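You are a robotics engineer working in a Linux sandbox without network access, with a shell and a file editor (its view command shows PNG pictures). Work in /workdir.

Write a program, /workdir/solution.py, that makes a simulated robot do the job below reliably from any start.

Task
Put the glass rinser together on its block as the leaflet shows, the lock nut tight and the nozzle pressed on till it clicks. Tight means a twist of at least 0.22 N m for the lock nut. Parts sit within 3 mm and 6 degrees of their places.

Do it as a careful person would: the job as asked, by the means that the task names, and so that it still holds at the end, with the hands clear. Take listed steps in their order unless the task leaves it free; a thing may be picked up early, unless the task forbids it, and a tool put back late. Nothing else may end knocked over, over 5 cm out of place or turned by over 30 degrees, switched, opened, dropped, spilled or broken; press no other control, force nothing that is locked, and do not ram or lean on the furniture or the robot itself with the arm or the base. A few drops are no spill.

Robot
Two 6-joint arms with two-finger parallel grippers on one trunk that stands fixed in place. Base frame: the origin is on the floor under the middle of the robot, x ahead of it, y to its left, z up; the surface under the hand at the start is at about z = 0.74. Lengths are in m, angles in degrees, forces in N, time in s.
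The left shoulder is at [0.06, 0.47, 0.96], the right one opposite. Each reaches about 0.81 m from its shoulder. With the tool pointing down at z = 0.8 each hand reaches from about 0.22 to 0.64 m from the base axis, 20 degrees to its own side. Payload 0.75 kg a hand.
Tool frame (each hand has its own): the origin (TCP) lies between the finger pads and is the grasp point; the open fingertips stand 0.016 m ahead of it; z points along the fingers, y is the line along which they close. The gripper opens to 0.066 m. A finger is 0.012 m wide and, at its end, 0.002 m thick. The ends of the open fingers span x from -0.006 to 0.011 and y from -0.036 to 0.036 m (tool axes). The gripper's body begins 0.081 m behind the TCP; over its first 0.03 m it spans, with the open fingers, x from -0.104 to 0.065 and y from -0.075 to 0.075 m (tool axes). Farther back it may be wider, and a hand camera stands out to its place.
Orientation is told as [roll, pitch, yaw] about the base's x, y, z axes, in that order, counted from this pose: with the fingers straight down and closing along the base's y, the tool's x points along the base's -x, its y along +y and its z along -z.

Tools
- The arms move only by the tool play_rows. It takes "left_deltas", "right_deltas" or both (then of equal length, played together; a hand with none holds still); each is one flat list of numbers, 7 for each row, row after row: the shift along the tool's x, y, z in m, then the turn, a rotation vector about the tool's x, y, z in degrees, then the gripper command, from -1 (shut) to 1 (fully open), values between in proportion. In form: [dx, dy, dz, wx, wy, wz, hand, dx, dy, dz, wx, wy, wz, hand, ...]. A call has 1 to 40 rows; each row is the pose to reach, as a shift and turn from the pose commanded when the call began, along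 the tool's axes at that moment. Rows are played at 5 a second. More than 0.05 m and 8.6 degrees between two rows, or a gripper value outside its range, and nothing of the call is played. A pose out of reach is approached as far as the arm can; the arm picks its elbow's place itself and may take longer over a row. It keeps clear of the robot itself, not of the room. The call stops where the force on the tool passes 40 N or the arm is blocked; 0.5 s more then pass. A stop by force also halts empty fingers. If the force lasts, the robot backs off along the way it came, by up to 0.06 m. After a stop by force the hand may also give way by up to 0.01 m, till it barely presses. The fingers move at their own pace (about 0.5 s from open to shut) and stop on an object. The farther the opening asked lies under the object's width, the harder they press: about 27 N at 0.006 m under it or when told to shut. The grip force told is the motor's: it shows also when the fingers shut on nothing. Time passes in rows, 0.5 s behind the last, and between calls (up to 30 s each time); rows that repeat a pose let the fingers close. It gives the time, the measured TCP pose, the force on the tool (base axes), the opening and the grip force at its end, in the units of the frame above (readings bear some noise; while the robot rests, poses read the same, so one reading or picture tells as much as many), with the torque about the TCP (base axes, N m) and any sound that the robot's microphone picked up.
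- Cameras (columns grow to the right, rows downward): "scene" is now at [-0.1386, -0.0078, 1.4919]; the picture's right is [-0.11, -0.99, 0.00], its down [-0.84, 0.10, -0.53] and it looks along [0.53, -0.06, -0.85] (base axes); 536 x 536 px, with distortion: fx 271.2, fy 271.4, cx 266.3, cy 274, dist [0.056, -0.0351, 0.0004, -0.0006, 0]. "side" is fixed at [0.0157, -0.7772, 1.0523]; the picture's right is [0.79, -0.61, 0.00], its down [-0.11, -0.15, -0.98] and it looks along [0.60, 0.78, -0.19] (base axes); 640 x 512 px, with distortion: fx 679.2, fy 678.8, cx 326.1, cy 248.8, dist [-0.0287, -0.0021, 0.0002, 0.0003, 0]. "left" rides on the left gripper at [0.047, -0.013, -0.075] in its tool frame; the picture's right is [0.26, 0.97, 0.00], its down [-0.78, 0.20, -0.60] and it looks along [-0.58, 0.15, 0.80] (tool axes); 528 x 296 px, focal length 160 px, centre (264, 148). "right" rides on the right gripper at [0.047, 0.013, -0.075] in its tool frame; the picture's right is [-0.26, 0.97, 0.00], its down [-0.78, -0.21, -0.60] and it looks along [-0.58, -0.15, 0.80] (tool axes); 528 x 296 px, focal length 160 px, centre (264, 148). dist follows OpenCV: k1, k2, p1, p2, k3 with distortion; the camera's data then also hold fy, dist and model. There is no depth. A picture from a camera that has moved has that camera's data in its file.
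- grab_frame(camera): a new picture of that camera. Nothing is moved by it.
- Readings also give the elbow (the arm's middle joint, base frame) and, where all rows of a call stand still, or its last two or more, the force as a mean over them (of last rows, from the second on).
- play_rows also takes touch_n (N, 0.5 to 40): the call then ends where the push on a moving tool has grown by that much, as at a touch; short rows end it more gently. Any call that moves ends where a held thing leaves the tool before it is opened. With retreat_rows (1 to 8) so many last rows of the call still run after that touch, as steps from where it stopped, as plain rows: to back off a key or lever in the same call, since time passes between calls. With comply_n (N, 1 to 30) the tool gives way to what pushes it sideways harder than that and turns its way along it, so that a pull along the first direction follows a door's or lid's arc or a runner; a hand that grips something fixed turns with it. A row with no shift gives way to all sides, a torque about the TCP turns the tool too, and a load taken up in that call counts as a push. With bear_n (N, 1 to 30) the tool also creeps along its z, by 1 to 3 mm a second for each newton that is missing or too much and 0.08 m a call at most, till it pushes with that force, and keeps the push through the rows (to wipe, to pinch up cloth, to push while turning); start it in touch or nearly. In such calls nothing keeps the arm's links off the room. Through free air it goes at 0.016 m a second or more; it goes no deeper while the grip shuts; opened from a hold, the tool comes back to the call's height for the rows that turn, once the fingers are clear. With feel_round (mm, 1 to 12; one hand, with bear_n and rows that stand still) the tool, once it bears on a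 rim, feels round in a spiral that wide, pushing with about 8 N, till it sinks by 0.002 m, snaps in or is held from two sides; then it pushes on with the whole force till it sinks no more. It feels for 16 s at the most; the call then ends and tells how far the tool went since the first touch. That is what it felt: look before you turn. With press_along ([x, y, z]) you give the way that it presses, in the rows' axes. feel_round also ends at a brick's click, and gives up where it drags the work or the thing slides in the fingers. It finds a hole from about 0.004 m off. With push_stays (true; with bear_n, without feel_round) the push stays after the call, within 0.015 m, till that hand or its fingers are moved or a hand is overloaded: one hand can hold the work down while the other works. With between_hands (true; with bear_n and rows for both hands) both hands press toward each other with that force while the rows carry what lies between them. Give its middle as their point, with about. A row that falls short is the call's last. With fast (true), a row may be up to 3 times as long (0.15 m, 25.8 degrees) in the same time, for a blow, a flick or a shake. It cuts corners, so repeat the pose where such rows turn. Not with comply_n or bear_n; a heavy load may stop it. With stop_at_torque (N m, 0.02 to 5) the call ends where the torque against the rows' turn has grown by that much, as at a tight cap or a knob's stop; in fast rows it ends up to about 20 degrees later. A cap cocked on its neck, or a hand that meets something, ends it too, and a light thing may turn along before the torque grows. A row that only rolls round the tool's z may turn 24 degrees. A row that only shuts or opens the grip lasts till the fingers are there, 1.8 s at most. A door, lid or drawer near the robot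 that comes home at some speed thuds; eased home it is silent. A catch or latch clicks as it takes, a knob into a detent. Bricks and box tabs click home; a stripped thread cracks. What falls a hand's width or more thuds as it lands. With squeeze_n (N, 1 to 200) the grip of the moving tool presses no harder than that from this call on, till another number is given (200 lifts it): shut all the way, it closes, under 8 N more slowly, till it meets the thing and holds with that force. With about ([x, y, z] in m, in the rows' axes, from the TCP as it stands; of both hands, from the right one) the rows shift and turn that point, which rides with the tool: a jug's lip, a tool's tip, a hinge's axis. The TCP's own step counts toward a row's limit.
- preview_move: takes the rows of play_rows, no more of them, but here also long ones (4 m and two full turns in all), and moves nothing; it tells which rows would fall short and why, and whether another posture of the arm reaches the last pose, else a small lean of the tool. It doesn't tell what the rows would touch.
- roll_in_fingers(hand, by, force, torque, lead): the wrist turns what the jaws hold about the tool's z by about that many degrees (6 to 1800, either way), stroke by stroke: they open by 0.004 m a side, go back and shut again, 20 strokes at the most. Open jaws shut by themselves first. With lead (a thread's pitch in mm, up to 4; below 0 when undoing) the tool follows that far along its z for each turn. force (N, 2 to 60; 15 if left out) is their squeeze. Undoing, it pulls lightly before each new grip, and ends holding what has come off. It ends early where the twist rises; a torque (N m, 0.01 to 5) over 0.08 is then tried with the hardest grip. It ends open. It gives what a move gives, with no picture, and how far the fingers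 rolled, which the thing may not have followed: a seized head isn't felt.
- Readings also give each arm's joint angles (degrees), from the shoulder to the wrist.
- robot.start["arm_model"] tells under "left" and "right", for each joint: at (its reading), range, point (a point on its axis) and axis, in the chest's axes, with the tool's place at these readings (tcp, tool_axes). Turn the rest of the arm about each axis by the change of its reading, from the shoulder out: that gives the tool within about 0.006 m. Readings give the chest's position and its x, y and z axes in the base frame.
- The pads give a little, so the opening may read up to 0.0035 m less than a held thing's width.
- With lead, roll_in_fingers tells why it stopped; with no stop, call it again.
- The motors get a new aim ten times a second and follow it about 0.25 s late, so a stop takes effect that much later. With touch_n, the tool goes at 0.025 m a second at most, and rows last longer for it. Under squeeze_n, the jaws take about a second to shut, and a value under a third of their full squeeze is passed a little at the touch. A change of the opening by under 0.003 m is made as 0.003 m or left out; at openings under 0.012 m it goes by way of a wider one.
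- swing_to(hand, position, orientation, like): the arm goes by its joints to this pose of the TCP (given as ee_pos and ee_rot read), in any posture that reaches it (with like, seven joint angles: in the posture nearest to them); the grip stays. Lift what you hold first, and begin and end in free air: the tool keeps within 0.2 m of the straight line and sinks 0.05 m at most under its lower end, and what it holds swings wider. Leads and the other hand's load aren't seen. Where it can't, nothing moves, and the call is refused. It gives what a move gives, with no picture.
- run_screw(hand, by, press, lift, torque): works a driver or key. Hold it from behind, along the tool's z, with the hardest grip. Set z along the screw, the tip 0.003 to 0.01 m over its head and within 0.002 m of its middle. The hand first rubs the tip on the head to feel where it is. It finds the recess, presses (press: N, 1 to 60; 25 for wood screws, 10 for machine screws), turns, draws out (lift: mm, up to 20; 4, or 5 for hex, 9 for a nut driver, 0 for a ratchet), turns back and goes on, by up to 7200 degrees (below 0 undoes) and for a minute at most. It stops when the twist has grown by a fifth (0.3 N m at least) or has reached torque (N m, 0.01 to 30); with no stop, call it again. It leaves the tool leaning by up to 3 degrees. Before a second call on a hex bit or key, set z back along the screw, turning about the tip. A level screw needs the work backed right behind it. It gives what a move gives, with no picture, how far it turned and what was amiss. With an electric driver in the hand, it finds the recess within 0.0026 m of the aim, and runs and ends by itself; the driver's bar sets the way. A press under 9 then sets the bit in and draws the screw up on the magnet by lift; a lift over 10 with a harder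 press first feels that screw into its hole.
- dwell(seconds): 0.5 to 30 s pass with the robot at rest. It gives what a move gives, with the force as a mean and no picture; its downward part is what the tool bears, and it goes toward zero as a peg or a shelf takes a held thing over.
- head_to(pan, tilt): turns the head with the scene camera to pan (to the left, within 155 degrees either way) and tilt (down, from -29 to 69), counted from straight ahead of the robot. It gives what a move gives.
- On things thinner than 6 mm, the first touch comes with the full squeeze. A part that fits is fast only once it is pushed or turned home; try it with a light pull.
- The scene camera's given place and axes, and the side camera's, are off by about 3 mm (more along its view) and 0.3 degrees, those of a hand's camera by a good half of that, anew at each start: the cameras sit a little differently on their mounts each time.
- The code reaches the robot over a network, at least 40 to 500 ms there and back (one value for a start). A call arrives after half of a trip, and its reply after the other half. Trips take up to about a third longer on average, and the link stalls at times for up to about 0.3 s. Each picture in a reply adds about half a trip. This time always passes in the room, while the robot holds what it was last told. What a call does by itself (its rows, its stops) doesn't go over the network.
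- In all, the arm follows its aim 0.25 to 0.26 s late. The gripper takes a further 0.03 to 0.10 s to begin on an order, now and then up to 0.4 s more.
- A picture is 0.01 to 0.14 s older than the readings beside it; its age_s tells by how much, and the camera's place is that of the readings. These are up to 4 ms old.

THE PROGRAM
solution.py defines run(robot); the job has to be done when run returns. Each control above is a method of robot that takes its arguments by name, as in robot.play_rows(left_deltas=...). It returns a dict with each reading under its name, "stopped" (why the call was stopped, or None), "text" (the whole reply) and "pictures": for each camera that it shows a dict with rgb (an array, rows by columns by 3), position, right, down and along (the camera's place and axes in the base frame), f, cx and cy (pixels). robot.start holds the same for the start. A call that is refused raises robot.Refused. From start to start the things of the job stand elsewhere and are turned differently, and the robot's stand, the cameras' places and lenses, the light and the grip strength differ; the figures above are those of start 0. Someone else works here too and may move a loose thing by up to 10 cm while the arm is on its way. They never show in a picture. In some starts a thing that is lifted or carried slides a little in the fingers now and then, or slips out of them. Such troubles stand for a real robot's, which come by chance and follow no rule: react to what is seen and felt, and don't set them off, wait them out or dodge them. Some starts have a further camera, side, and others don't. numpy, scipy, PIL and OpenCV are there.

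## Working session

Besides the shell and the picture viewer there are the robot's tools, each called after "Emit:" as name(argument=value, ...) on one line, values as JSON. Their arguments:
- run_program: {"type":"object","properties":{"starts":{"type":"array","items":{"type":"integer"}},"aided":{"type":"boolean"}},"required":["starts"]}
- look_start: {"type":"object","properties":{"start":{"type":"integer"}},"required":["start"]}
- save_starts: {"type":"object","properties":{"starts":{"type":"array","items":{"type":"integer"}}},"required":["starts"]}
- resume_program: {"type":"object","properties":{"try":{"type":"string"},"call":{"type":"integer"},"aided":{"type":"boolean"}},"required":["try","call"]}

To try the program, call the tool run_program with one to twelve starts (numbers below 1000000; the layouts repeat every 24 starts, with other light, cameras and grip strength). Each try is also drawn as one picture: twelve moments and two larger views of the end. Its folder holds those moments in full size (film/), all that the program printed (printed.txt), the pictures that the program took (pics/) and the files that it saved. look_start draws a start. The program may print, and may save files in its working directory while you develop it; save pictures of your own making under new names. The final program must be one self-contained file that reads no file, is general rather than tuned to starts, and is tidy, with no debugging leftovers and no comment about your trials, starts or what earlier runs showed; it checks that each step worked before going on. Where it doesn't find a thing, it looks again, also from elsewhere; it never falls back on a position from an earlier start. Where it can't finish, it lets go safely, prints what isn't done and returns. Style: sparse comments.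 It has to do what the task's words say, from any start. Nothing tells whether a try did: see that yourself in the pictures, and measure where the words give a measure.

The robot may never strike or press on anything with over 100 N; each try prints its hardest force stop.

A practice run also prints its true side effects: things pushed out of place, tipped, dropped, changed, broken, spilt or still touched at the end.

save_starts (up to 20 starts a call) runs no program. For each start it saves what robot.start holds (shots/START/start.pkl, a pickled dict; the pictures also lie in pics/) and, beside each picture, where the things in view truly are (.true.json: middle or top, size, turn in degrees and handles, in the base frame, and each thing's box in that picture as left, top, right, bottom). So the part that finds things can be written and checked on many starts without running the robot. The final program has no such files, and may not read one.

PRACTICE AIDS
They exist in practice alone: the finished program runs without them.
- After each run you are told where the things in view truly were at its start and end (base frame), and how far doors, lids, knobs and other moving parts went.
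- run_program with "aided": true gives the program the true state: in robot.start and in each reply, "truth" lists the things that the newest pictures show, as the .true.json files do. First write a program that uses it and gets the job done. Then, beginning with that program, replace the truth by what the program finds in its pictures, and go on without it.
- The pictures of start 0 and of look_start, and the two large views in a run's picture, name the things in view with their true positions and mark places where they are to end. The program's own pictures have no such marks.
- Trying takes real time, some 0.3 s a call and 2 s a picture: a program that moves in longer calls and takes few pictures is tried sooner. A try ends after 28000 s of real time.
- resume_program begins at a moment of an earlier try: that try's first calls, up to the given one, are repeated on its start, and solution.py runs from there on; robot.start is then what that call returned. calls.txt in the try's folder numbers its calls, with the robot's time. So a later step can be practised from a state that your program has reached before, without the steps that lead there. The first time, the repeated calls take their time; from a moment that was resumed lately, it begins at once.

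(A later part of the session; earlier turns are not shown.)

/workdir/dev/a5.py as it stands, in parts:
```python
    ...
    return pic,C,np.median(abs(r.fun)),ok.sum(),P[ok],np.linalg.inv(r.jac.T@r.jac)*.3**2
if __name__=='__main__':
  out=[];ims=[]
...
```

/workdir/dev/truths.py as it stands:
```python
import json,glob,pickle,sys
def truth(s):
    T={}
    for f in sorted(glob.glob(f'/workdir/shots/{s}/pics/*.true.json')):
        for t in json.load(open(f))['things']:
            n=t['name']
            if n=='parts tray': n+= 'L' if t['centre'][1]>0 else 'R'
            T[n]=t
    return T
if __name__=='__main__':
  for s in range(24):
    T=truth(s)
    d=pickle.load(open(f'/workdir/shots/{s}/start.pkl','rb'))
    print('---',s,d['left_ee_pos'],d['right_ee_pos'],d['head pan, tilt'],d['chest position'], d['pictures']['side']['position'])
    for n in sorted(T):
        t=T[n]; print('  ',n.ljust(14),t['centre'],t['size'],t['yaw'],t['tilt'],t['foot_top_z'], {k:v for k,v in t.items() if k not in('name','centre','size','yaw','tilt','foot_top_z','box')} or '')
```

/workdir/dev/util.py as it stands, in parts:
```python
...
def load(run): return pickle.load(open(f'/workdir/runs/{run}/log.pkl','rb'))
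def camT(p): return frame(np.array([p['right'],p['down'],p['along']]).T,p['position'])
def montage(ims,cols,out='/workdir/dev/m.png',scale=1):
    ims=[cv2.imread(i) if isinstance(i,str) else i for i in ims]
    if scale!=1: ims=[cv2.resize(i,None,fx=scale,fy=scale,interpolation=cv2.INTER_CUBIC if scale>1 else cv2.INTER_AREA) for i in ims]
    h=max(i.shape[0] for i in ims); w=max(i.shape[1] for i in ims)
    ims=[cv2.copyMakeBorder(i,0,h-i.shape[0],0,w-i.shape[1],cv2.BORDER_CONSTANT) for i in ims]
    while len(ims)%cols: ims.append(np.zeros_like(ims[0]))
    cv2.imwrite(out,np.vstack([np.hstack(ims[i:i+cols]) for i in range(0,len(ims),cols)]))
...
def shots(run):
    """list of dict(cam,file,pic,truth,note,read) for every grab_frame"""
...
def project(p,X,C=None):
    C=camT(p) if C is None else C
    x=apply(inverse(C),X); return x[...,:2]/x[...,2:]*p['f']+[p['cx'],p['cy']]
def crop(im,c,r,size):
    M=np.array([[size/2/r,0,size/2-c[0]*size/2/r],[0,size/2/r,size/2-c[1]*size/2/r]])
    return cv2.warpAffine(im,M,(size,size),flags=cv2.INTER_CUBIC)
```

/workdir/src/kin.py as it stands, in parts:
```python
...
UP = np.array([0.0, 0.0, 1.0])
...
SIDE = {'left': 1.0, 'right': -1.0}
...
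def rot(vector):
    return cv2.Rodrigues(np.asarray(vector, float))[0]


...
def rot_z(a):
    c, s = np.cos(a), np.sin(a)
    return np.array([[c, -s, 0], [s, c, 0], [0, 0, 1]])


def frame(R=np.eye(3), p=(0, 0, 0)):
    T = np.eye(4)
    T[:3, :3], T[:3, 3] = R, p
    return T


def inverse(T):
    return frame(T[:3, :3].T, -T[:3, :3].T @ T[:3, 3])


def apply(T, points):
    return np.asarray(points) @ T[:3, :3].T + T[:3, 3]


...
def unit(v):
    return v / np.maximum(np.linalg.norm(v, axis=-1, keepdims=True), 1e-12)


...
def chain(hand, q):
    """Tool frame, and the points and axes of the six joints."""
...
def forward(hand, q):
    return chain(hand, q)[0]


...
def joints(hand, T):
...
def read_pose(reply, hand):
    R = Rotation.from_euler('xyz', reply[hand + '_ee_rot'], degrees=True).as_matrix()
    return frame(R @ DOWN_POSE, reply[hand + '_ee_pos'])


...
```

View /workdir/dev/m.png

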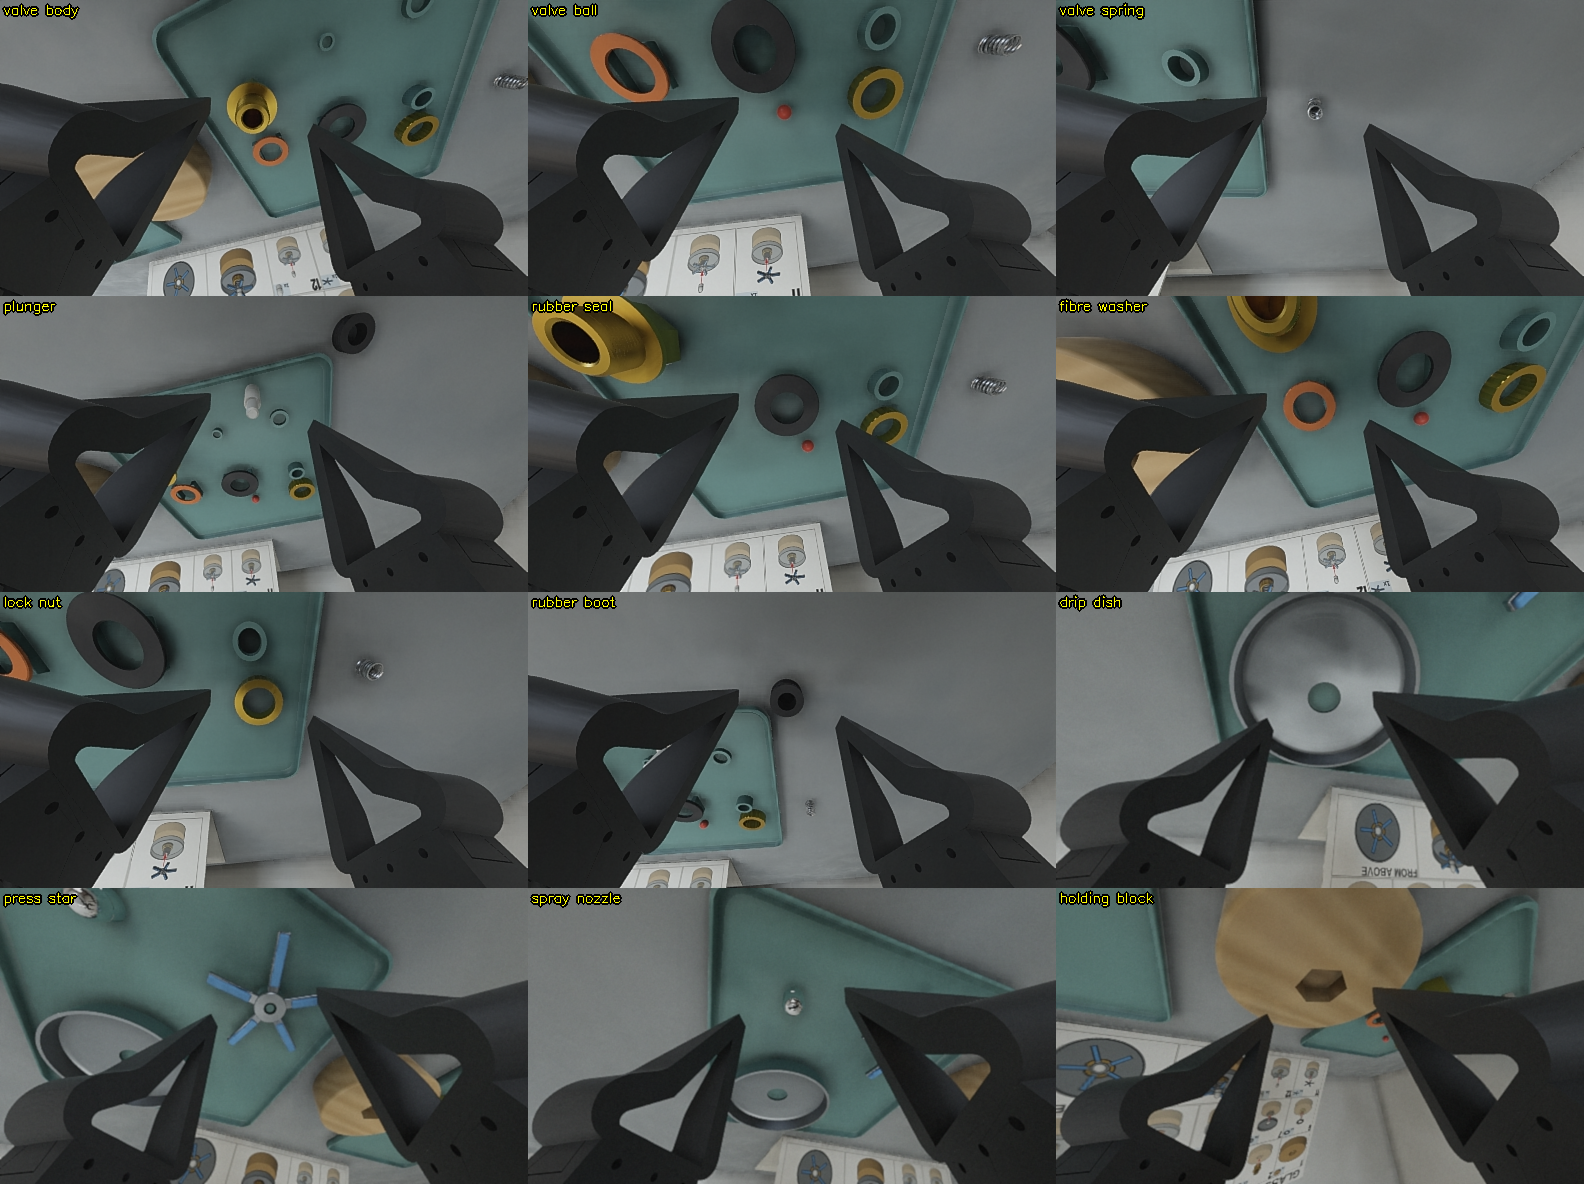

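View /workdir/dev/m1.png

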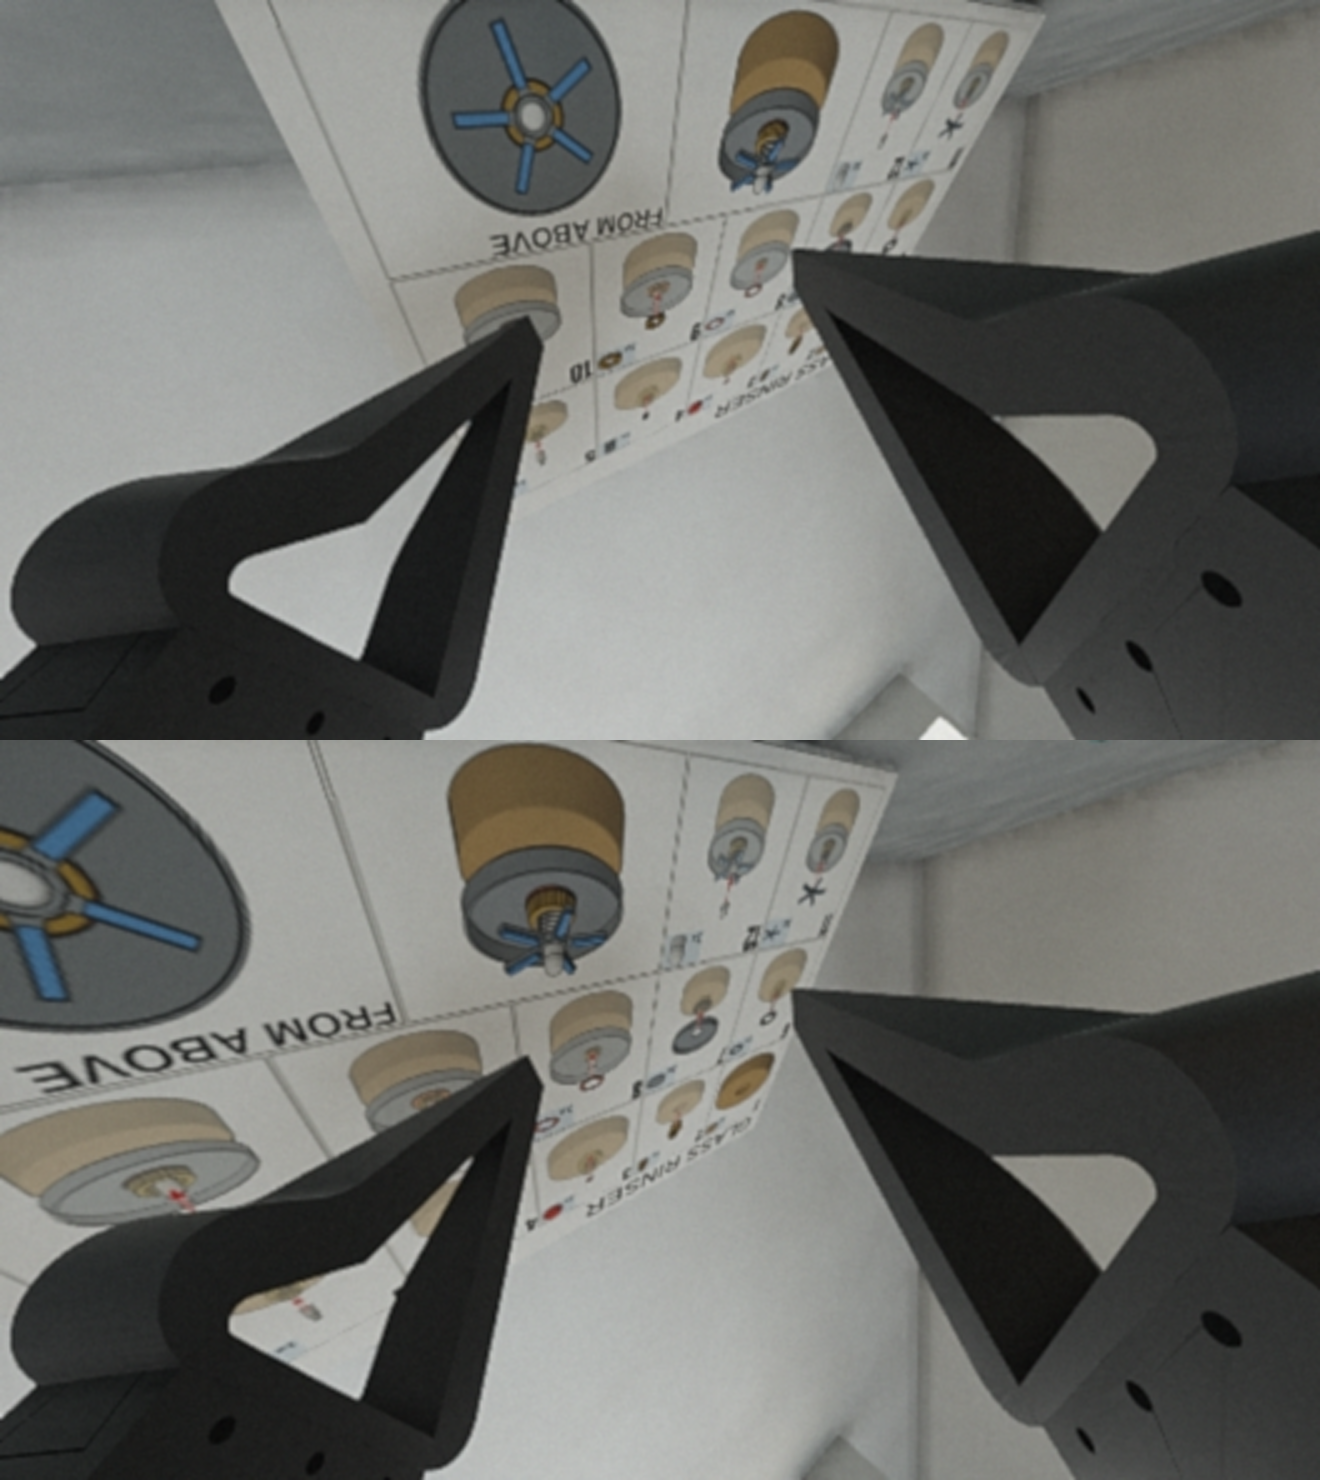

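```bash
cd /workdir/dev; python -c "
from util import *
ims=[]
for run in ('007_start1','007_start4'):
  S=shots(run)
  for tag,r in (('valve body',45),('lock nut',40),('plunger',30),('rubber boot',30),('spray nozzle',25),('press star',40)):
    for s in [s for s in S if s['note'].get('tag')==tag][:3]:
        t=s['truth'].get(tag)
        im=cv2.imread(s['file']); c=project(s['pic'],np.array(t['centre']))
        ims.append(crop((255*(im/255.)**0.7).astype(np.uint8),c,r*1.25,260))
montage(ims,6)
"
```

```text
(no output)
```

View /workdir/dev/m.png

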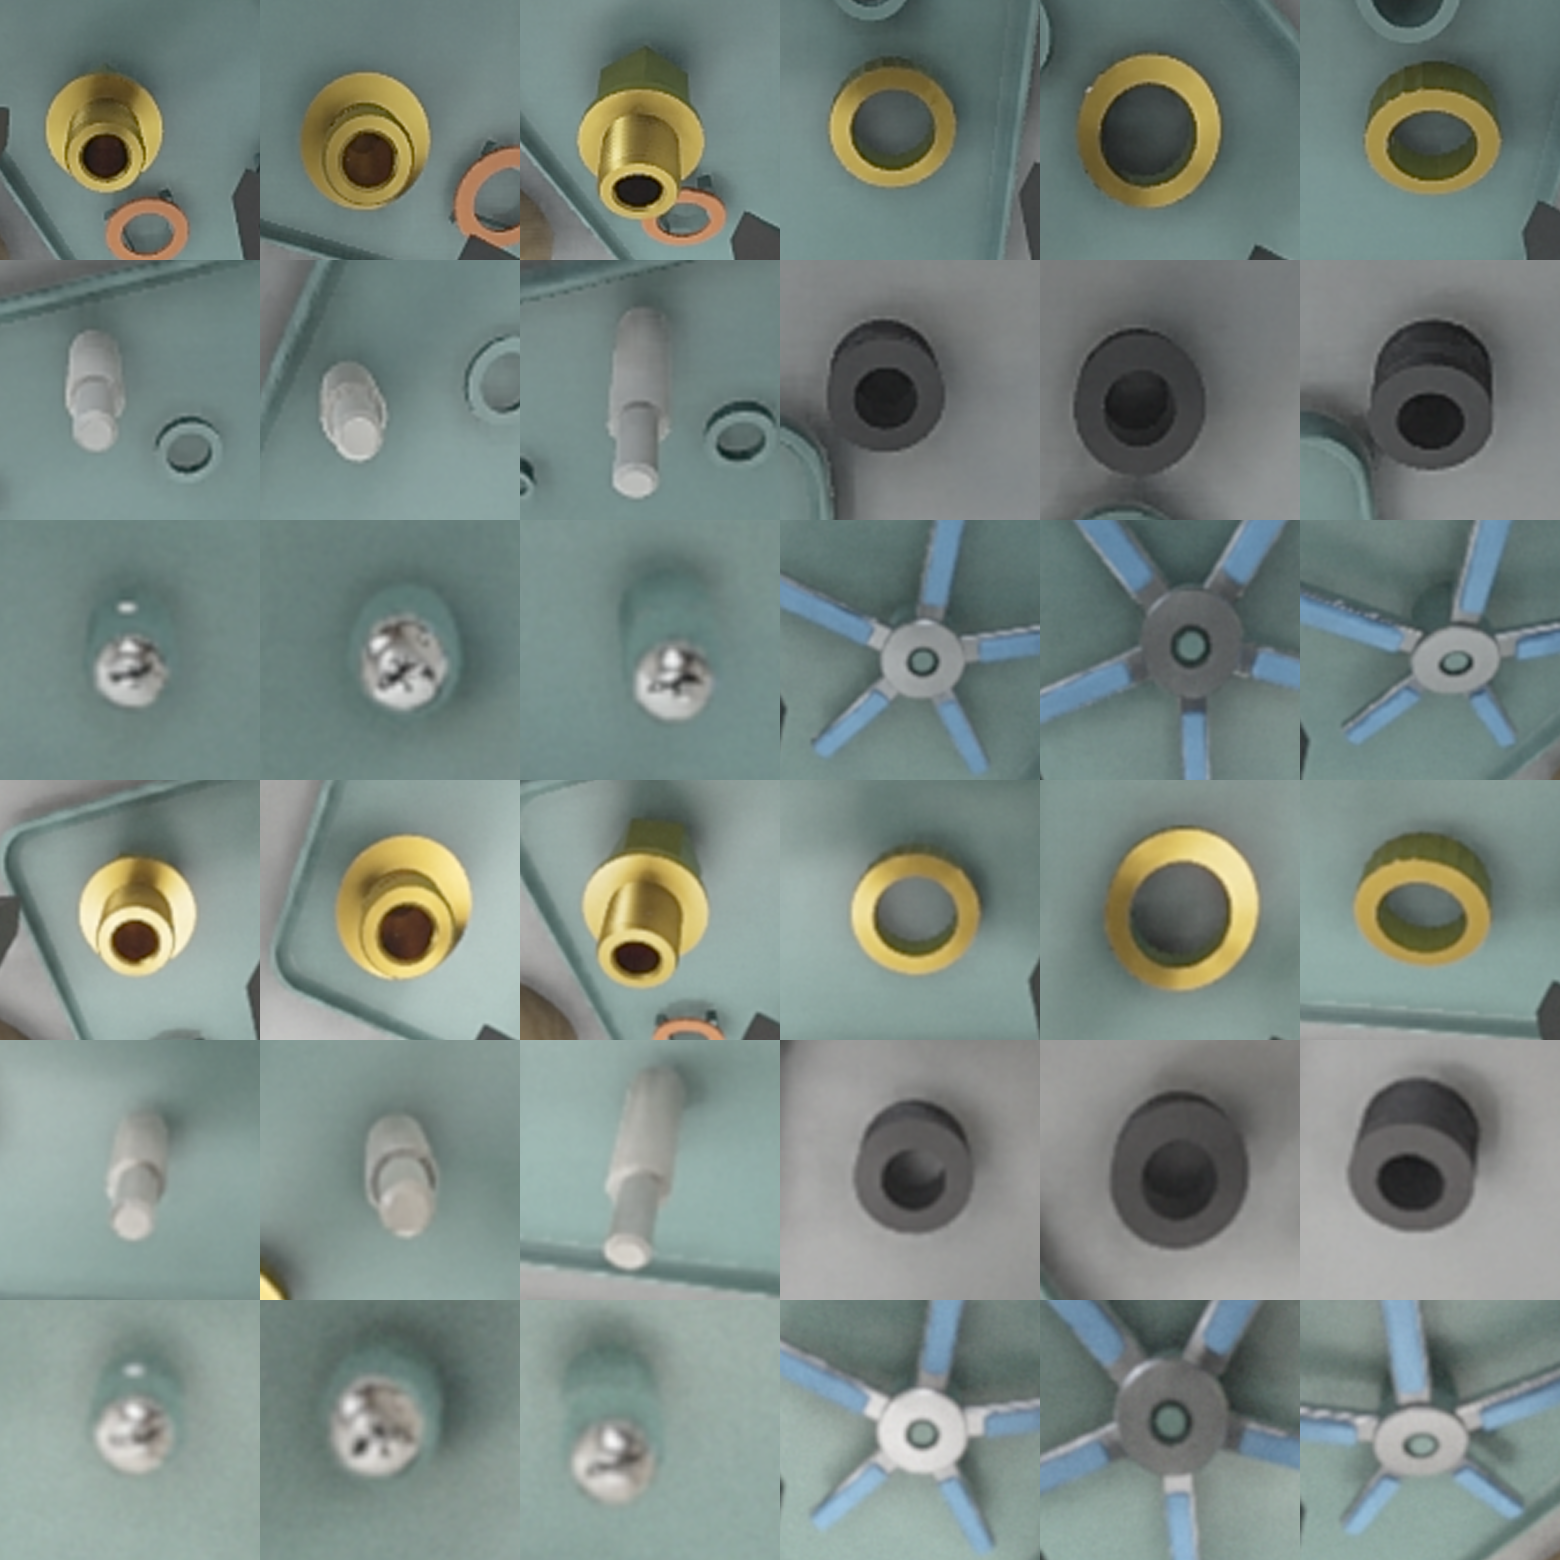

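```bash
cd /workdir/src; cat > vis.py <<'EOF'

# ---------------------------------------------------------------- pictures
MM = 0.001
DEG = np.pi / 180
TABLE = 0.74
# Convex pieces of a finger: x, y beyond half the opening, z in the tool frame.
FINGER = [np.array(piece) * MM for piece in (
    [(-5.9, 0.2, 16.6), (7.7, 0.2, 16.6), (-5.9, 2.3, 16.6), (7.7, 2.3, 16.6), (17.3, 22.5, -30), (17.3, 4.7, -30),
     (-25, 6.4, -47), (-26, 6.8, -53), (20, 7, -55)],
    [(19, 7, -33), (19, 26, -31), (21, 36, -36), (21, 42, -50), (21, 42, -70), (21, 7, -70), (-26, 7, -53),
     (-26, 42, -50), (-45, 7, -75), (-45, 42, -75)])]
FINGER_EDGES = np.array([[(9.12, 5.14, 10), (17.24, 22.48, -30)], [(-3.84, 0.68, 11), (-24.68, 6.4, -47)],
                         [(-4, 0.19, 16.6), (6, 0.19, 16.6)]]) * MM


def both_fingers(points, width):
    points = points + [0, width / 2, 0]
    return [points, points * [1, -1, 1]]


def twist(v):
    return frame(rot(v[3:]), v[:3])


def screws(T):
    """Screws (shift at the origin, turn) of the six motions along and about a frame's axes."""
    axes = T[:3, :3].T
    return np.block([[axes, np.zeros((3, 3))], [np.cross(T[:3, 3], axes), axes]])


def sample(image, uv, how=cv2.INTER_LINEAR):
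    flat = np.asarray(uv, np.float32).reshape(-1, 2)
    padded = np.vstack([flat, np.zeros((1024 - len(flat) % 1024, 2), np.float32)])
    values = cv2.remap(image, padded.reshape(-1, 1024, 2), None, how)
    return values.reshape((-1,) + image.shape[2:])[:len(flat)].reshape(np.shape(uv)[:-1] + image.shape[2:])


class Unknown:
    """Numbers to be fitted, with the spread that is expected of them."""

    def __init__(self, spread):
        self.spread = np.maximum(np.array(spread, float), 1e-8)
        self.value = np.zeros(len(spread))


class Shape:
    """A turned solid, given in mm as levels of height, inner and outer radius, and further straight edges."""

    def __init__(self, levels=(), lines=(), sphere=None, faint=()):
        self.levels = np.array(levels, float).reshape(-1, 3) * MM
        self.lines = np.array(lines, float).reshape(-1, 2, 3) * MM
        self.sphere = None if sphere is None else np.array(sphere) * MM
        self.faint = faint
        if len(levels):
            self.radius, self.height = self.levels[:, 2].max(), self.levels[-1, 0]

    def curves(self, eye):
        """Circles (centre, two radii as vectors) and straight lines that show as edges from this eye."""
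        circles, lines = [], list(self.lines)
        for i, (z, *radii) in enumerate(self.levels):
            circles += [np.array([(0, 0, z), (r, 0, 0), (0, r, 0)]) for j, r in enumerate(radii)
                        if r > 0 and (i, j) not in self.faint]
        far, way = np.hypot(*eye[:2]) + 1e-9, np.arctan2(eye[1], eye[0])
        for i, ((z0, _, r0), (z1, _, r1)) in enumerate(zip(self.levels, self.levels[1:])):
            if z1 - z0 > 5 * MM and not {(i, 1), (i + 1, 1)} <= set(self.faint):
                cosine = (r0 + (r1 - r0) * (eye[2] - z0) / (z1 - z0)) / far
                for sign in (-1, 1):
                    out = rot_z(way + sign * np.arccos(np.clip(cosine, -1, 1)))[:, 0]
                    lines.append(np.array([r0 * out + z0 * UP, r1 * out + z1 * UP]))
        if self.sphere is not None:
            centre, r = self.sphere[0] * UP, self.sphere[1]
            sight, sine = unit(eye - centre), r / np.linalg.norm(eye - centre)
            across = unit(np.cross(sight, [1e-4, 0, 1])) * r * np.sqrt(max(1 - sine ** 2, 0.01))
            circles.append(np.array([centre + sight * r * sine, across, np.cross(sight, across)]))
        return circles, lines

    def edges(self, eye, pitch):
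        circles, lines = self.curves(eye)
        points, tangents = [], []
        for centre, a, b in circles:
            t = np.linspace(0, 2 * np.pi, int(np.clip(6.28 * np.linalg.norm(a) / pitch, 12, 100)), False)[:, None]
            points.append(centre + np.cos(t) * a + np.sin(t) * b)
            tangents.append(unit(np.cos(t) * b - np.sin(t) * a))
        for a, b in lines:
            count = int(np.clip(np.linalg.norm(np.cross(b - a, unit(eye - a))) / pitch, 1, 30))
            points.append(a + (np.arange(count)[:, None] + 0.5) / count * (b - a))
            tangents.append(np.tile(unit(b - a), (count, 1)))
        return np.vstack(points), np.vstack(tangents), np.repeat(np.arange(len(points)), [len(p) for p in points])

    def hides(self, points, eye, grow):
        """Which points have the solid, grown by that much, between them and the eye."""
        hidden, ray = np.zeros(len(points), bool), eye - points
        rise = np.where(abs(ray[:, 2]) < 1e-9, 1e-9, ray[:, 2])
        nearest = -(points[:, :2] * ray[:, :2]).sum(1) / ((ray[:, :2] ** 2).sum(1) + 1e-12)
        for low, high in zip(self.levels, self.levels[1:]):
            if high[0] > low[0]:
                ends = np.array([[low[0] - grow], [high[0] + grow]])
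                t0, t1 = np.clip(np.sort((ends - points[:, 2]) / rise, 0), 0, 1)
                at = points + np.array([t0, np.clip(nearest, t0, t1), t1])[..., None] * ray
                r, share = np.hypot(at[..., 0], at[..., 1]), np.clip((at[..., 2] - low[0]) / (high[0] - low[0]), 0, 1)
                inner, outer = (low[k] + share * (high[k] - low[k]) for k in (1, 2))
                hidden |= (t1 > t0) & (r < outer + grow).any(0) & (r > inner - grow).any(0)
        return hidden


class Thing:
    """A shape with a pose, counted from the base or from the tool of the hand that holds it."""

    def __init__(self, name, shape, pose=None, hand=None):
        self.name, self.shape, self.hand = name, shape, hand
        self.put(np.eye(4) if pose is None else pose)

    def put(self, pose, spread=np.zeros(6), about=None):
        """Expect it at this pose, give or take the spread along and about the axes of a frame."""
        self.about = frame(p=pose[:3, 3]) if about is None else about
        self.rest, self.motion = inverse(self.about) @ pose, Unknown(spread)

    @property
    def pose(self):
        return self.about @ twist(self.motion.value) @ self.rest

    def carrier(self, view):
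        return view.tool(self.hand) if self.hand else np.eye(4)

    def placed(self, view):
        return self.carrier(view) @ self.pose

    def freedoms(self, view):
        return [(self.motion, screws(self.carrier(view) @ self.about))]


class Linkage:
    """How an arm and its camera truly lie, against what the motors read."""

    def __init__(self, hand, mount):
        self.hand, self.told_mount = hand, mount
        self.offsets = Unknown(np.array([2, 2, 3, 4, 4, 4]) * DEG)
        self.mount_error = Unknown([1.2 * MM, 1.2 * MM, 2 * MM, 0.12 * DEG, 0.12 * DEG, 0.12 * DEG])

    @property
    def mount(self):
        return self.told_mount @ twist(self.mount_error.value)

    def tool(self, q):
        return forward(self.hand, q + self.offsets.value)

    def freedoms(self, q):
        _, points, axes = chain(self.hand, q + self.offsets.value)
        return [(self.offsets, np.hstack([np.cross(points, axes), axes]))]


class View:
    """A picture with the state of both arms: for each hand its linkage, joint readings and opening."""

    def __init__(self, camera, picture, arms, slack=(0.2 * MM, 0.08 * DEG)):
        self.name, self.arms = camera, arms
        self.focal = np.array([picture['f'], picture.get('fy', picture['f'])])
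        self.centre = np.array([picture['cx'], picture['cy']]) - 0.5
        self.lens = np.array(picture.get('dist', np.zeros(5)), float)
        axes = Rotation.from_matrix(np.array([picture[k] for k in ('right', 'down', 'along')]).T).as_matrix()
        self.told = frame(axes, picture['position'])
        self.slack = Unknown(np.repeat(slack, 3))
        self.rgb = np.asarray(picture['rgb'], np.float32)
        smooth = cv2.GaussianBlur(self.rgb, (0, 0), 0.6)
        self.slopes = [cv2.Scharr(smooth, -1, *d) / 32 for d in ((1, 0), (0, 1))]
        self.grain = max(0.35, float(np.median(np.linalg.norm(self.slopes[0][::2, ::2], axis=2))))
        self.clear = self.uncovered()

    def tool(self, hand):
        linkage, q, _ = self.arms[hand]
        return linkage.tool(q) @ twist(self.slack.value * (hand == self.name))

    @property
    def camera(self):
        if self.name in self.arms:
            return self.tool(self.name) @ self.arms[self.name][0].mount
        return self.told @ twist(self.slack.value)

    def freedoms(self, thing):
        """The unknowns that move the thing against the camera, with their screws."""
        if self.name in self.arms:
            linkage, q, _ = self.arms[self.name]
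            mine = [(linkage.mount_error, screws(self.camera))]
            if thing.hand != self.name:
                mine += linkage.freedoms(q) + [(self.slack, screws(self.tool(self.name)))]
        else:
            mine = [(self.slack, screws(self.camera))]
        return thing.freedoms(self) + [(unknown, -motion) for unknown, motion in mine]

    def pixels(self, seen):
        """Picture points of points in the camera's frame."""
        uv = np.clip(seen[..., :2] / np.maximum(seen[..., 2:], 1e-3), -30, 30)
        if self.lens.any():
            k1, k2, p1, p2, _ = self.lens
            r2 = np.minimum((uv ** 2).sum(-1, keepdims=True), 2.5)
            uv = uv * (1 + k1 * r2 + k2 * r2 ** 2 + 2 * p1 * uv[..., 1:] + 2 * p2 * uv[..., :1]) + r2 * [p2, p1]
        return uv * self.focal + self.centre

    def project(self, points):
        return self.pixels(apply(inverse(self.camera), points))

    def on_plane(self, uv, z):
        uv = (np.asarray(uv, float) - self.centre) / self.focal
        if self.lens.any():
            uv = cv2.undistortPoints(uv.reshape(-1, 1, 2), np.eye(3), self.lens).reshape(uv.shape)
        C = self.camera
        rays = uv @ C[:3, :2].T + C[:3, 2]
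        return C[:3, 3] + rays * (z - C[2, 3]) / np.minimum(rays[..., 2:], -1e-3)

    def hull(self, mask, points, value):
        corners = cv2.convexHull((self.project(points) * 8).round().astype(np.int32))
        cv2.fillConvexPoly(mask, corners, value, shift=3)

    def uncovered(self):
        mask = np.zeros(self.rgb.shape[:2], np.uint8)
        mask[1:-1, 1:-1] = 1
        for hand, (_, _, width) in self.arms.items():
            for piece in FINGER:
                for points in both_fingers(piece, width):
                    points = apply(self.tool(hand), points)
                    if hand == self.name or apply(inverse(self.camera), points)[:, 2].min() > 0.01:
                        self.hull(mask, points, 0)
        return cv2.erode(mask, np.ones((5, 5), np.uint8))


class Sighting:
    """The edges of a thing that a view should show, and where the picture has them."""

    def __init__(self, view, thing, others=(), pitch=2.5):
        self.view, self.thing = view, thing
        C, P = view.camera, thing.placed(view)
        eye = apply(inverse(P), C[:3, 3])
        points, tangents, curve = thing.shape.edges(eye, pitch * np.linalg.norm(eye) / view.focal[0])
        world = apply(P, points)
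        uv = view.project(world)
        facing = ~thing.shape.hides(points, eye, -0.15 * MM)
        if thing.name == 'fingers':
            shown = ((uv > 3) & (uv < np.array(view.clear.shape[::-1]) - 4)).all(1)
        else:
            shown = facing & (sample(view.clear, uv, cv2.INTER_NEAREST) > 0)
        for other in others:
            if other is not thing and len(other.shape.levels) and shown.any():
                back = inverse(other.placed(view))
                shown &= ~other.shape.hides(apply(back, world), apply(back, C[:3, 3]), -0.1 * MM)
        self.share = shown.sum() / max(facing.sum(), 1)
        self.points, self.curve, self.uv = points[shown], curve[shown], uv[shown]
        along = unit(view.project(apply(P, self.points + 1e-4 * tangents[shown])) - self.uv)
        self.normal = along[:, ::-1] * [1, -1]

    def slopes(self, uv, how=cv2.INTER_LINEAR):
        """The colour's change across the edges at these points (edge, try, 2), in units of the grain."""
        return sum(sample(self.view.slopes[k], uv, how) * self.normal[:, None, k:k + 1] for k in (0, 1)) / self.view.grain

    def match(self, reach):
        steps = np.arange(-np.ceil(reach) - 0.5, np.ceil(reach) + 0.6, 0.5)
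        uv = self.uv[:, None] + steps[:, None] * self.normal[:, None]
        strength = np.linalg.norm(self.slopes(uv, cv2.INTER_CUBIC), axis=2)
        before, at, after = strength[:, :-2], strength[:, 1:-1], strength[:, 2:]
        merit = ((at >= before) & (at > after) & (at > 4)) * np.sqrt(at) * np.exp(-(steps[1:-1] / reach) ** 2)
        best = np.arange(len(at)), merit.argmax(1)
        before, at, after = before[best], at[best], after[best]
        self.miss = steps[1:-1][best[1]] + 0.25 * (before - after) / np.minimum(before - 2 * at + after, -1e-6)
        self.weight = (merit[best] > 0) * at ** 2 / (at ** 2 + 12 ** 2)
        self.miss[self.weight == 0] = 0
        self.found = self.uv + self.miss[:, None] * self.normal

    def linear(self):
        """How far each edge lies beyond where it was found, and how a screw changes that."""
        C, world = self.view.camera, apply(self.thing.placed(self.view), self.points)
        seen = apply(inverse(C), world)
        across = self.normal * self.view.focal / seen[:, 2:]
        slope = np.c_[across, -(across * seen[:, :2]).sum(1) / seen[:, 2]] @ C[:3, :3].T
        return ((self.view.pixels(seen) - self.found) * self.normal).sum(1), np.c_[slope, np.cross(world, slope)]

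    def agreement(self):
        """The share of the expected edges that the picture bears out."""
        self.match(1.5)
        return float(np.mean((self.weight > 0) & (abs(self.miss) < 0.8))) if len(self.uv) > 5 else 0.0


def adjust(pairs, unknowns, reaches, others=()):
    """Fit the unknowns so that the things' edges fall on those of the views. Gives their covariance."""
    ends = np.cumsum([len(u.value) for u in unknowns])
    slots = {u: np.arange(end - len(u.value), end) for u, end in zip(unknowns, ends)}
    spread = np.concatenate([u.spread for u in unknowns])
    for reach in reaches:
        sightings = [Sighting(view, thing, others) for view, thing in pairs]
        sightings = [s for s in sightings if len(s.uv) > 3]
        for s in sightings:
            s.match(reach)
        for _ in range(3):
            normal, pull = np.eye(len(spread)), np.concatenate([u.value for u in unknowns]) / spread
            for s in sightings:
                moving = [(slots[u], motion) for u, motion in s.view.freedoms(s.thing) if u in slots]
                if moving:
                    at = np.concatenate([slot for slot, _ in moving])
                    miss, slope = s.linear()
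                    J = slope @ np.vstack([motion for _, motion in moving]).T * spread[at]
                    weight = s.weight / (1 + (miss / (0.4 * reach)) ** 2) ** 2 / (0.3 * reach) ** 2
                    normal[np.ix_(at, at)] += J.T @ (J * weight[:, None])
                    pull[at] += J.T @ (weight * miss)
            step = np.linalg.solve(normal, pull) * spread
            for u, at in slots.items():
                u.value = u.value - step[at]
    return np.linalg.inv(normal) * np.outer(spread, spread)


def fingers_of(view):
    lines = np.concatenate(both_fingers(FINGER_EDGES, view.arms[view.name][2])) / MM
    return Thing('fingers', Shape(lines=lines), hand=view.name)
EOF
cat > shapes.py <<'EOF'

# ---------------------------------------------------------------- the parts


def polygon(corners, z):
    return [[(*a, z), (*b, z)] for a, b in zip(corners, np.roll(corners, -1, 0))]


def hexagon(flats):
    return [flats / np.sqrt(3) * rot_z(k * np.pi / 3)[:2, 0] for k in range(6)]


def tray_rim(x, y, z, corner=20):
    return ([[(s * x, corner - y, z), (s * x, y - corner, z)] for s in (-1, 1)] +
            [[(corner - x, s * y, z), (x - corner, s * y, z)] for s in (-1, 1)])


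def star_pads(near, far, half, z):
    edges = [[(near, half, z), (far, half, z)], [(near, -half, z), (far, -half, z)], [(far, -half, z), (far, half, z)]]
    return np.concatenate([np.array(edges) @ rot_z(k * 0.4 * np.pi).T for k in range(5)])

EOF
cd ../dev; cat > core.py <<'EOF'
from util import *
import truths
for _f in ('vis','shapes'): exec(compile(open(f'/workdir/src/{_f}.py').read(),f'/workdir/src/{_f}.py','exec'))
NAMES={'holding block':'block','valve body':'body','valve ball':'ball','valve spring':'spring','plunger':'plunger','rubber seal':'seal','drip dish':'dish','fibre washer':'washer','lock nut':'nut','rubber boot':'boot','press star':'star','spray nozzle':'nozzle','parts trayL':'trayL','parts trayR':'trayR'}
def linkages(start):
    out={}
    for h in SIDE:
        am=start['arm_model'][h]; T=frame(np.array(am['tool_axes']).T,np.array(am['tcp'])+[0,0,.96]); M=inverse(T)@camT(start['pictures'][h])
        M[:3,:3]=Rotation.from_matrix(M[:3,:3]).as_matrix(); out[h]=Linkage(h,M)
    return out
def mkview(s,L,**k):
    p=dict(s['pic']); p['rgb']=cv2.imread(s['file'])[...,::-1]
    v=View(s['cam'],p,{h:(L[h],joints(h,read_pose(s['read'],h)),s['read'][h+'_grip_width']) for h in SIDE},**k); v.s=s
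    return v
def show(v,things,others=(),sc=2,box=None,mask=False,gamma=0.8):
    im=(255*(v.rgb[...,::-1]/255)**gamma).astype(np.uint8)
    if mask: im[v.clear==0]//=2; im[v.clear==0,2]+=50
    x0,y0=0,0
    if box is not None:
        c,r=box; x0,y0=int(c[0]-r),int(c[1]-r); im=cv2.warpAffine(im,np.float32([[1,0,-x0],[0,1,-y0]]),(2*r,2*r))
    im=cv2.resize(im,None,fx=sc,fy=sc,interpolation=cv2.INTER_CUBIC)
    for t in things:
        s=Sighting(v,t,others)
        if len(s.uv)<1: continue
        s.match(1.5)
        for u,w,m in zip((s.uv-[x0,y0]+.5)*sc-.5,s.weight,s.miss):
            cv2.circle(im,tuple((u*8).round().astype(int)),7,(255,0,0) if w==0 else (0,255,0) if abs(m)<.4 else (0,0,255),-1,cv2.LINE_AA,3)
    return im
def tpose(t): return frame(rot_z(np.radians(t['yaw'])),[*t['centre'][:2],t['foot_top_z'][0]])
EOF
python - <<'EOF'
import sys; sys.path.insert(0,'/workdir/dev')
import truths
for s in (1,4):
  for n,t in truths.truth(s).items(): print(n,{k:v for k,v in t.items() if k not in('name','box')})
EOF
```

```text
holding block {'centre': [0.511, 0.049, 0.76], 'size': [0.12, 0.12, 0.04], 'yaw': -92.0, 'tilt': 0, 'foot_top_z': [0.74, 0.78]}
valve body {'centre': [0.477, 0.183, 0.769], 'size': [0.04, 0.04, 0.05], 'yaw': -56.0, 'tilt': 0, 'foot_top_z': [0.744, 0.794]}
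valve ball {'centre': [0.582, 0.268, 0.75], 'size': [0.012, 0.012, 0.012], 'yaw': -23.0, 'tilt': 0, 'foot_top_z': [0.744, 0.756]}
valve spring {'centre': [0.558, 0.424, 0.749], 'size': [0.012, 0.012, 0.018], 'yaw': 87.0, 'tilt': 0, 'foot_top_z': [0.74, 0.758]}
plunger {'centre': [0.423, 0.304, 0.771], 'size': [0.014, 0.014, 0.054], 'yaw': 132.0, 'tilt': 0, 'foot_top_z': [0.744, 0.798]}
rubber seal {'centre': [0.538, 0.257, 0.755], 'size': [0.05, 0.048, 0.004], 'yaw': -90.0, 'tilt': 0, 'foot_top_z': [0.753, 0.757]}
drip dish {'centre': [0.594, -0.199, 0.754], 'size': [0.127, 0.127, 0.02], 'yaw': -88.0, 'tilt': 0, 'foot_top_z': [0.744, 0.764]}
fibre washer {'centre': [0.538, 0.179, 0.754], 'size': [0.04, 0.038, 0.003], 'yaw': -90.0, 'tilt': 0, 'foot_top_z': [0.753, 0.756]}
rubber boot {'centre': [0.396, 0.396, 0.748], 'size': [0.027, 0.025, 0.016], 'yaw': 135.0, 'tilt': 0, 'foot_top_z': [0.74, 0.756]}
press star {'centre': [0.47, -0.113, 0.76], 'size': [0.089, 0.094, 0.008], 'yaw': -88.0, 'tilt': 0, 'foot_top_z': [0.756, 0.764]}
lock nut {'centre': [0.579, 0.339, 0.75], 'size': [0.038, 0.036, 0.012], 'yaw': -144.0, 'tilt': 0, 'foot_top_z': [0.744, 0.756]}
spray nozzle {'centre': [0.465, -0.225, 0.756], 'size': [0.017, 0.017, 0.024], 'yaw': -88.0, 'tilt': 0, 'foot_top_z': [0.744, 0.768]}
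parts trayR {'centre': [0.538, -0.162, 0.751], 'size': [0.25, 0.27, 0.023], 'yaw': -88.0, 'tilt': 0, 'foot_top_z': [0.74, 0.763]}
parts trayL {'centre': [0.538, 0.255, 0.748], 'size': [0.25, 0.27, 0.016], 'yaw': -90.0, 'tilt': 0, 'foot_top_z': [0.74, 0.756]}
holding block {'centre': [0.529, 0.097, 0.76], 'size': [0.12, 0.12, 0.04], 'yaw': 100.0, 'tilt': 0, 'foot_top_z': [0.74, 0.78]}
valve body {'centre': [0.439, 0.231, 0.769], 'size': [0.04, 0.04, 0.05], 'yaw': -18.0, 'tilt': 0, 'foot_top_z': [0.744, 0.794]}
valve ball {'centre': [0.417, 0.315, 0.75], 'size': [0.012, 0.012, 0.012], 'yaw': 58.0, 'tilt': 0, 'foot_top_z': [0.744, 0.756]}
valve spring {'centre': [0.498, 0.405, 0.753], 'size': [0.012, 0.012, 0.018], 'yaw': -155.0, 'tilt': 0, 'foot_top_z': [0.744, 0.762]}
plunger {'centre': [0.611, 0.34, 0.771], 'size': [0.014, 0.014, 0.054], 'yaw': -175.0, 'tilt': 0, 'foot_top_z': [0.744, 0.798]}
rubber seal {'centre': [0.538, 0.307, 0.755], 'size': [0.05, 0.048, 0.004], 'yaw': -90.0, 'tilt': 0, 'foot_top_z': [0.753, 0.757]}
drip dish {'centre': [0.593, -0.165, 0.754], 'size': [0.127, 0.127, 0.02], 'yaw': -90.0, 'tilt': 0, 'foot_top_z': [0.744, 0.764]}
fibre washer {'centre': [0.538, 0.229, 0.754], 'size': [0.04, 0.038, 0.003], 'yaw': -90.0, 'tilt': 0, 'foot_top_z': [0.753, 0.756]}
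rubber boot {'centre': [0.472, 0.468, 0.748], 'size': [0.027, 0.025, 0.016], 'yaw': -173.0, 'tilt': 0, 'foot_top_z': [0.74, 0.756]}
press star {'centre': [0.472, -0.073, 0.76], 'size': [0.089, 0.094, 0.008], 'yaw': -90.0, 'tilt': 0, 'foot_top_z': [0.756, 0.764]}
lock nut {'centre': [0.608, 0.277, 0.75], 'size': [0.038, 0.036, 0.012], 'yaw': 61.0, 'tilt': 0, 'foot_top_z': [0.744, 0.756]}
spray nozzle {'centre': [0.463, -0.185, 0.756], 'size': [0.017, 0.017, 0.024], 'yaw': -90.0, 'tilt': 0, 'foot_top_z': [0.744, 0.768]}
parts trayR {'centre': [0.538, -0.125, 0.751], 'size': [0.25, 0.27, 0.023], 'yaw': -90.0, 'tilt': 0, 'foot_top_z': [0.74, 0.763]}
parts trayL {'centre': [0.538, 0.305, 0.748], 'size': [0.25, 0.27, 0.016], 'yaw': -90.0, 'tilt': 0, 'foot_top_z': [0.74, 0.756]}
```

```bash
cd /workdir/dev; cat > b1.py <<'EOF'
from core import *
import time
D=dict(tx=134,ty=124,tz=12,bR=60,bh=40,baf=28,fR=20,fz0=18,fz1=21,tR=12,tc=48.5,tRt=10.5,bore=7.7,haf=27,ball=6,pR=7,pz=36,sR=4.5,sz=53,sRt=3.5,
 seR=24,ser=12.7,seh=4,wR=19,wr=12.5,wh=3,nR=18,nr=12.2,nh=12,oR=12.5,orr=7,oh=16,dR=63.5,dr=61,dh=20,df=2,dhole=12.8,dRb=63.5,hR=11,hr=4,hz=8,p0=16,p1=48,pw=3,pzz=8,zR=8.5,zc=15.5)
def shapes(D):
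    g=type('o',(),D)
    return dict(trayL=Shape(lines=tray_rim(g.ty,g.tx,g.tz)),trayR=Shape(lines=tray_rim(g.ty,g.tx,g.tz)),
    block=Shape([(0,0,g.bR),(g.bh,0,g.bR)],polygon(hexagon(g.baf),g.bh)),
    body=Shape([(0,0,13.4),(g.fz0,0,13.4),(g.fz0,0,g.fR),(g.fz1,0,g.fR),(g.fz1,g.bore,g.tR),(g.tc,g.bore,g.tR),(50,g.bore,g.tRt)],polygon(hexagon(g.haf),0)+[[(*c,0),(*c,g.fz0)] for c in hexagon(g.haf)],faint=[(0,1),(1,1),(4,0),(5,0)]),
    ball=Shape(sphere=(6,g.ball)),
    plunger=Shape([(0,0,g.pR),(g.pz,0,g.pR),(g.pz,0,g.sR),(g.sz,0,g.sR),(54,0,g.sRt)]),
    seal=Shape([(0,g.ser,g.seR),(g.seh,g.ser,g.seR)]),washer=Shape([(0,g.wr,g.wR),(g.wh,g.wr,g.wR)]),
    nut=Shape([(0,g.nr,g.nR),(g.nh,g.nr,g.nR)]),boot=Shape([(0,g.orr,g.oR),(g.oh,g.orr,g.oR)]),
    dish=Shape([(0,g.dhole,g.dRb),(g.df,g.dhole,g.dRb),(g.df,g.dRb-g.dR+g.dr,g.dRb),(g.dh,g.dr,g.dR)],faint=[(1,1),(2,1)]),
    star=Shape([(0,g.hr,g.hR),(g.hz,g.hr,g.hR)],star_pads(g.p0,g.p1,g.pw,g.pzz),faint=[(0,0),(0,1)]),
    nozzle=Shape([(0,0,g.zR),(g.zc,0,g.zR)],sphere=(g.zc,g.zR),faint=[(1,1)]))
def setup(run,SH):
    st=int(run.split('start')[1])%24; L=linkages(load(run)[0][2]); S=[s for s in shots(run) if s['cam'] in SIDE]
    if run.startswith('007'): S=S[:-6]
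    V=[mkview(s,L) for s in S]
    for h in SIDE:
        vs=[v for v in V if v.name==h][:6]
        adjust([(v,fingers_of(v)) for v in vs],[L[h].mount_error],(14,10,7,5,3,2,1.2))
    for v in V: v.clear=v.uncovered()
    tr=truths.truth(st)
    for s in S: tr.update({k:t for k,t in s['truth'].items() if k not in tr})
    T={}
    for n,t in tr.items():
        n=NAMES[n]
        if n in SH and t['tilt']==0:
            T[n]=Thing(n,SH[n]); T[n].put(tpose(t),[.4*MM,.4*MM,.2*MM if n in('seal','washer','star') else 0,0,0,.4*DEG*(n!='trayL')])
    for h in SIDE:
        vs=[v for v in V if v.name==h]
        vs=sorted(vs,key=lambda v:-v.camera[2,3])[:5]
        adjust([(v,T[n]) for v in vs for n in ('trayL','trayR','block','seal','washer')],[L[h].offsets],(24,24,16,16,12,8,6,4,3,2),list(T.values()))
    return L,V,T
if __name__=='__main__':
    SH=shapes(D)
    for run in sys.argv[1:]:
        t0=time.time(); L,V,T=setup(run,SH)
        big=[T[n] for n in ('trayL','trayR','block','seal','washer','nut','dish')]
        adjust([(v,t) for v in V for t in big],[L[h].offsets for h in SIDE]+[t.motion for t in big],(6,4,3,2,1.5),list(T.values()))
        print(run,time.time()-t0,[(np.degrees(L[h].offsets.value).round(2),(L[h].mount_error.value*1000).round(1)) for h in SIDE])
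    montage([show(v,T.values(),T.values(),1.5,mask=True) for v in V[4::4][:8]],2)
EOF
python b1.py 005_start1 007_start1
```

```text
Traceback (most recent call last):
  File "/workdir/dev/b1.py", line 40, in <module>
    t0=time.time(); L,V,T=setup(run,SH)
                          ~~~~~^^^^^^^^
  File "/workdir/dev/b1.py", line 29, in setup
    n=NAMES[n]
      ~~~~~^^^
KeyError: 'glass rinser leaflet'
```

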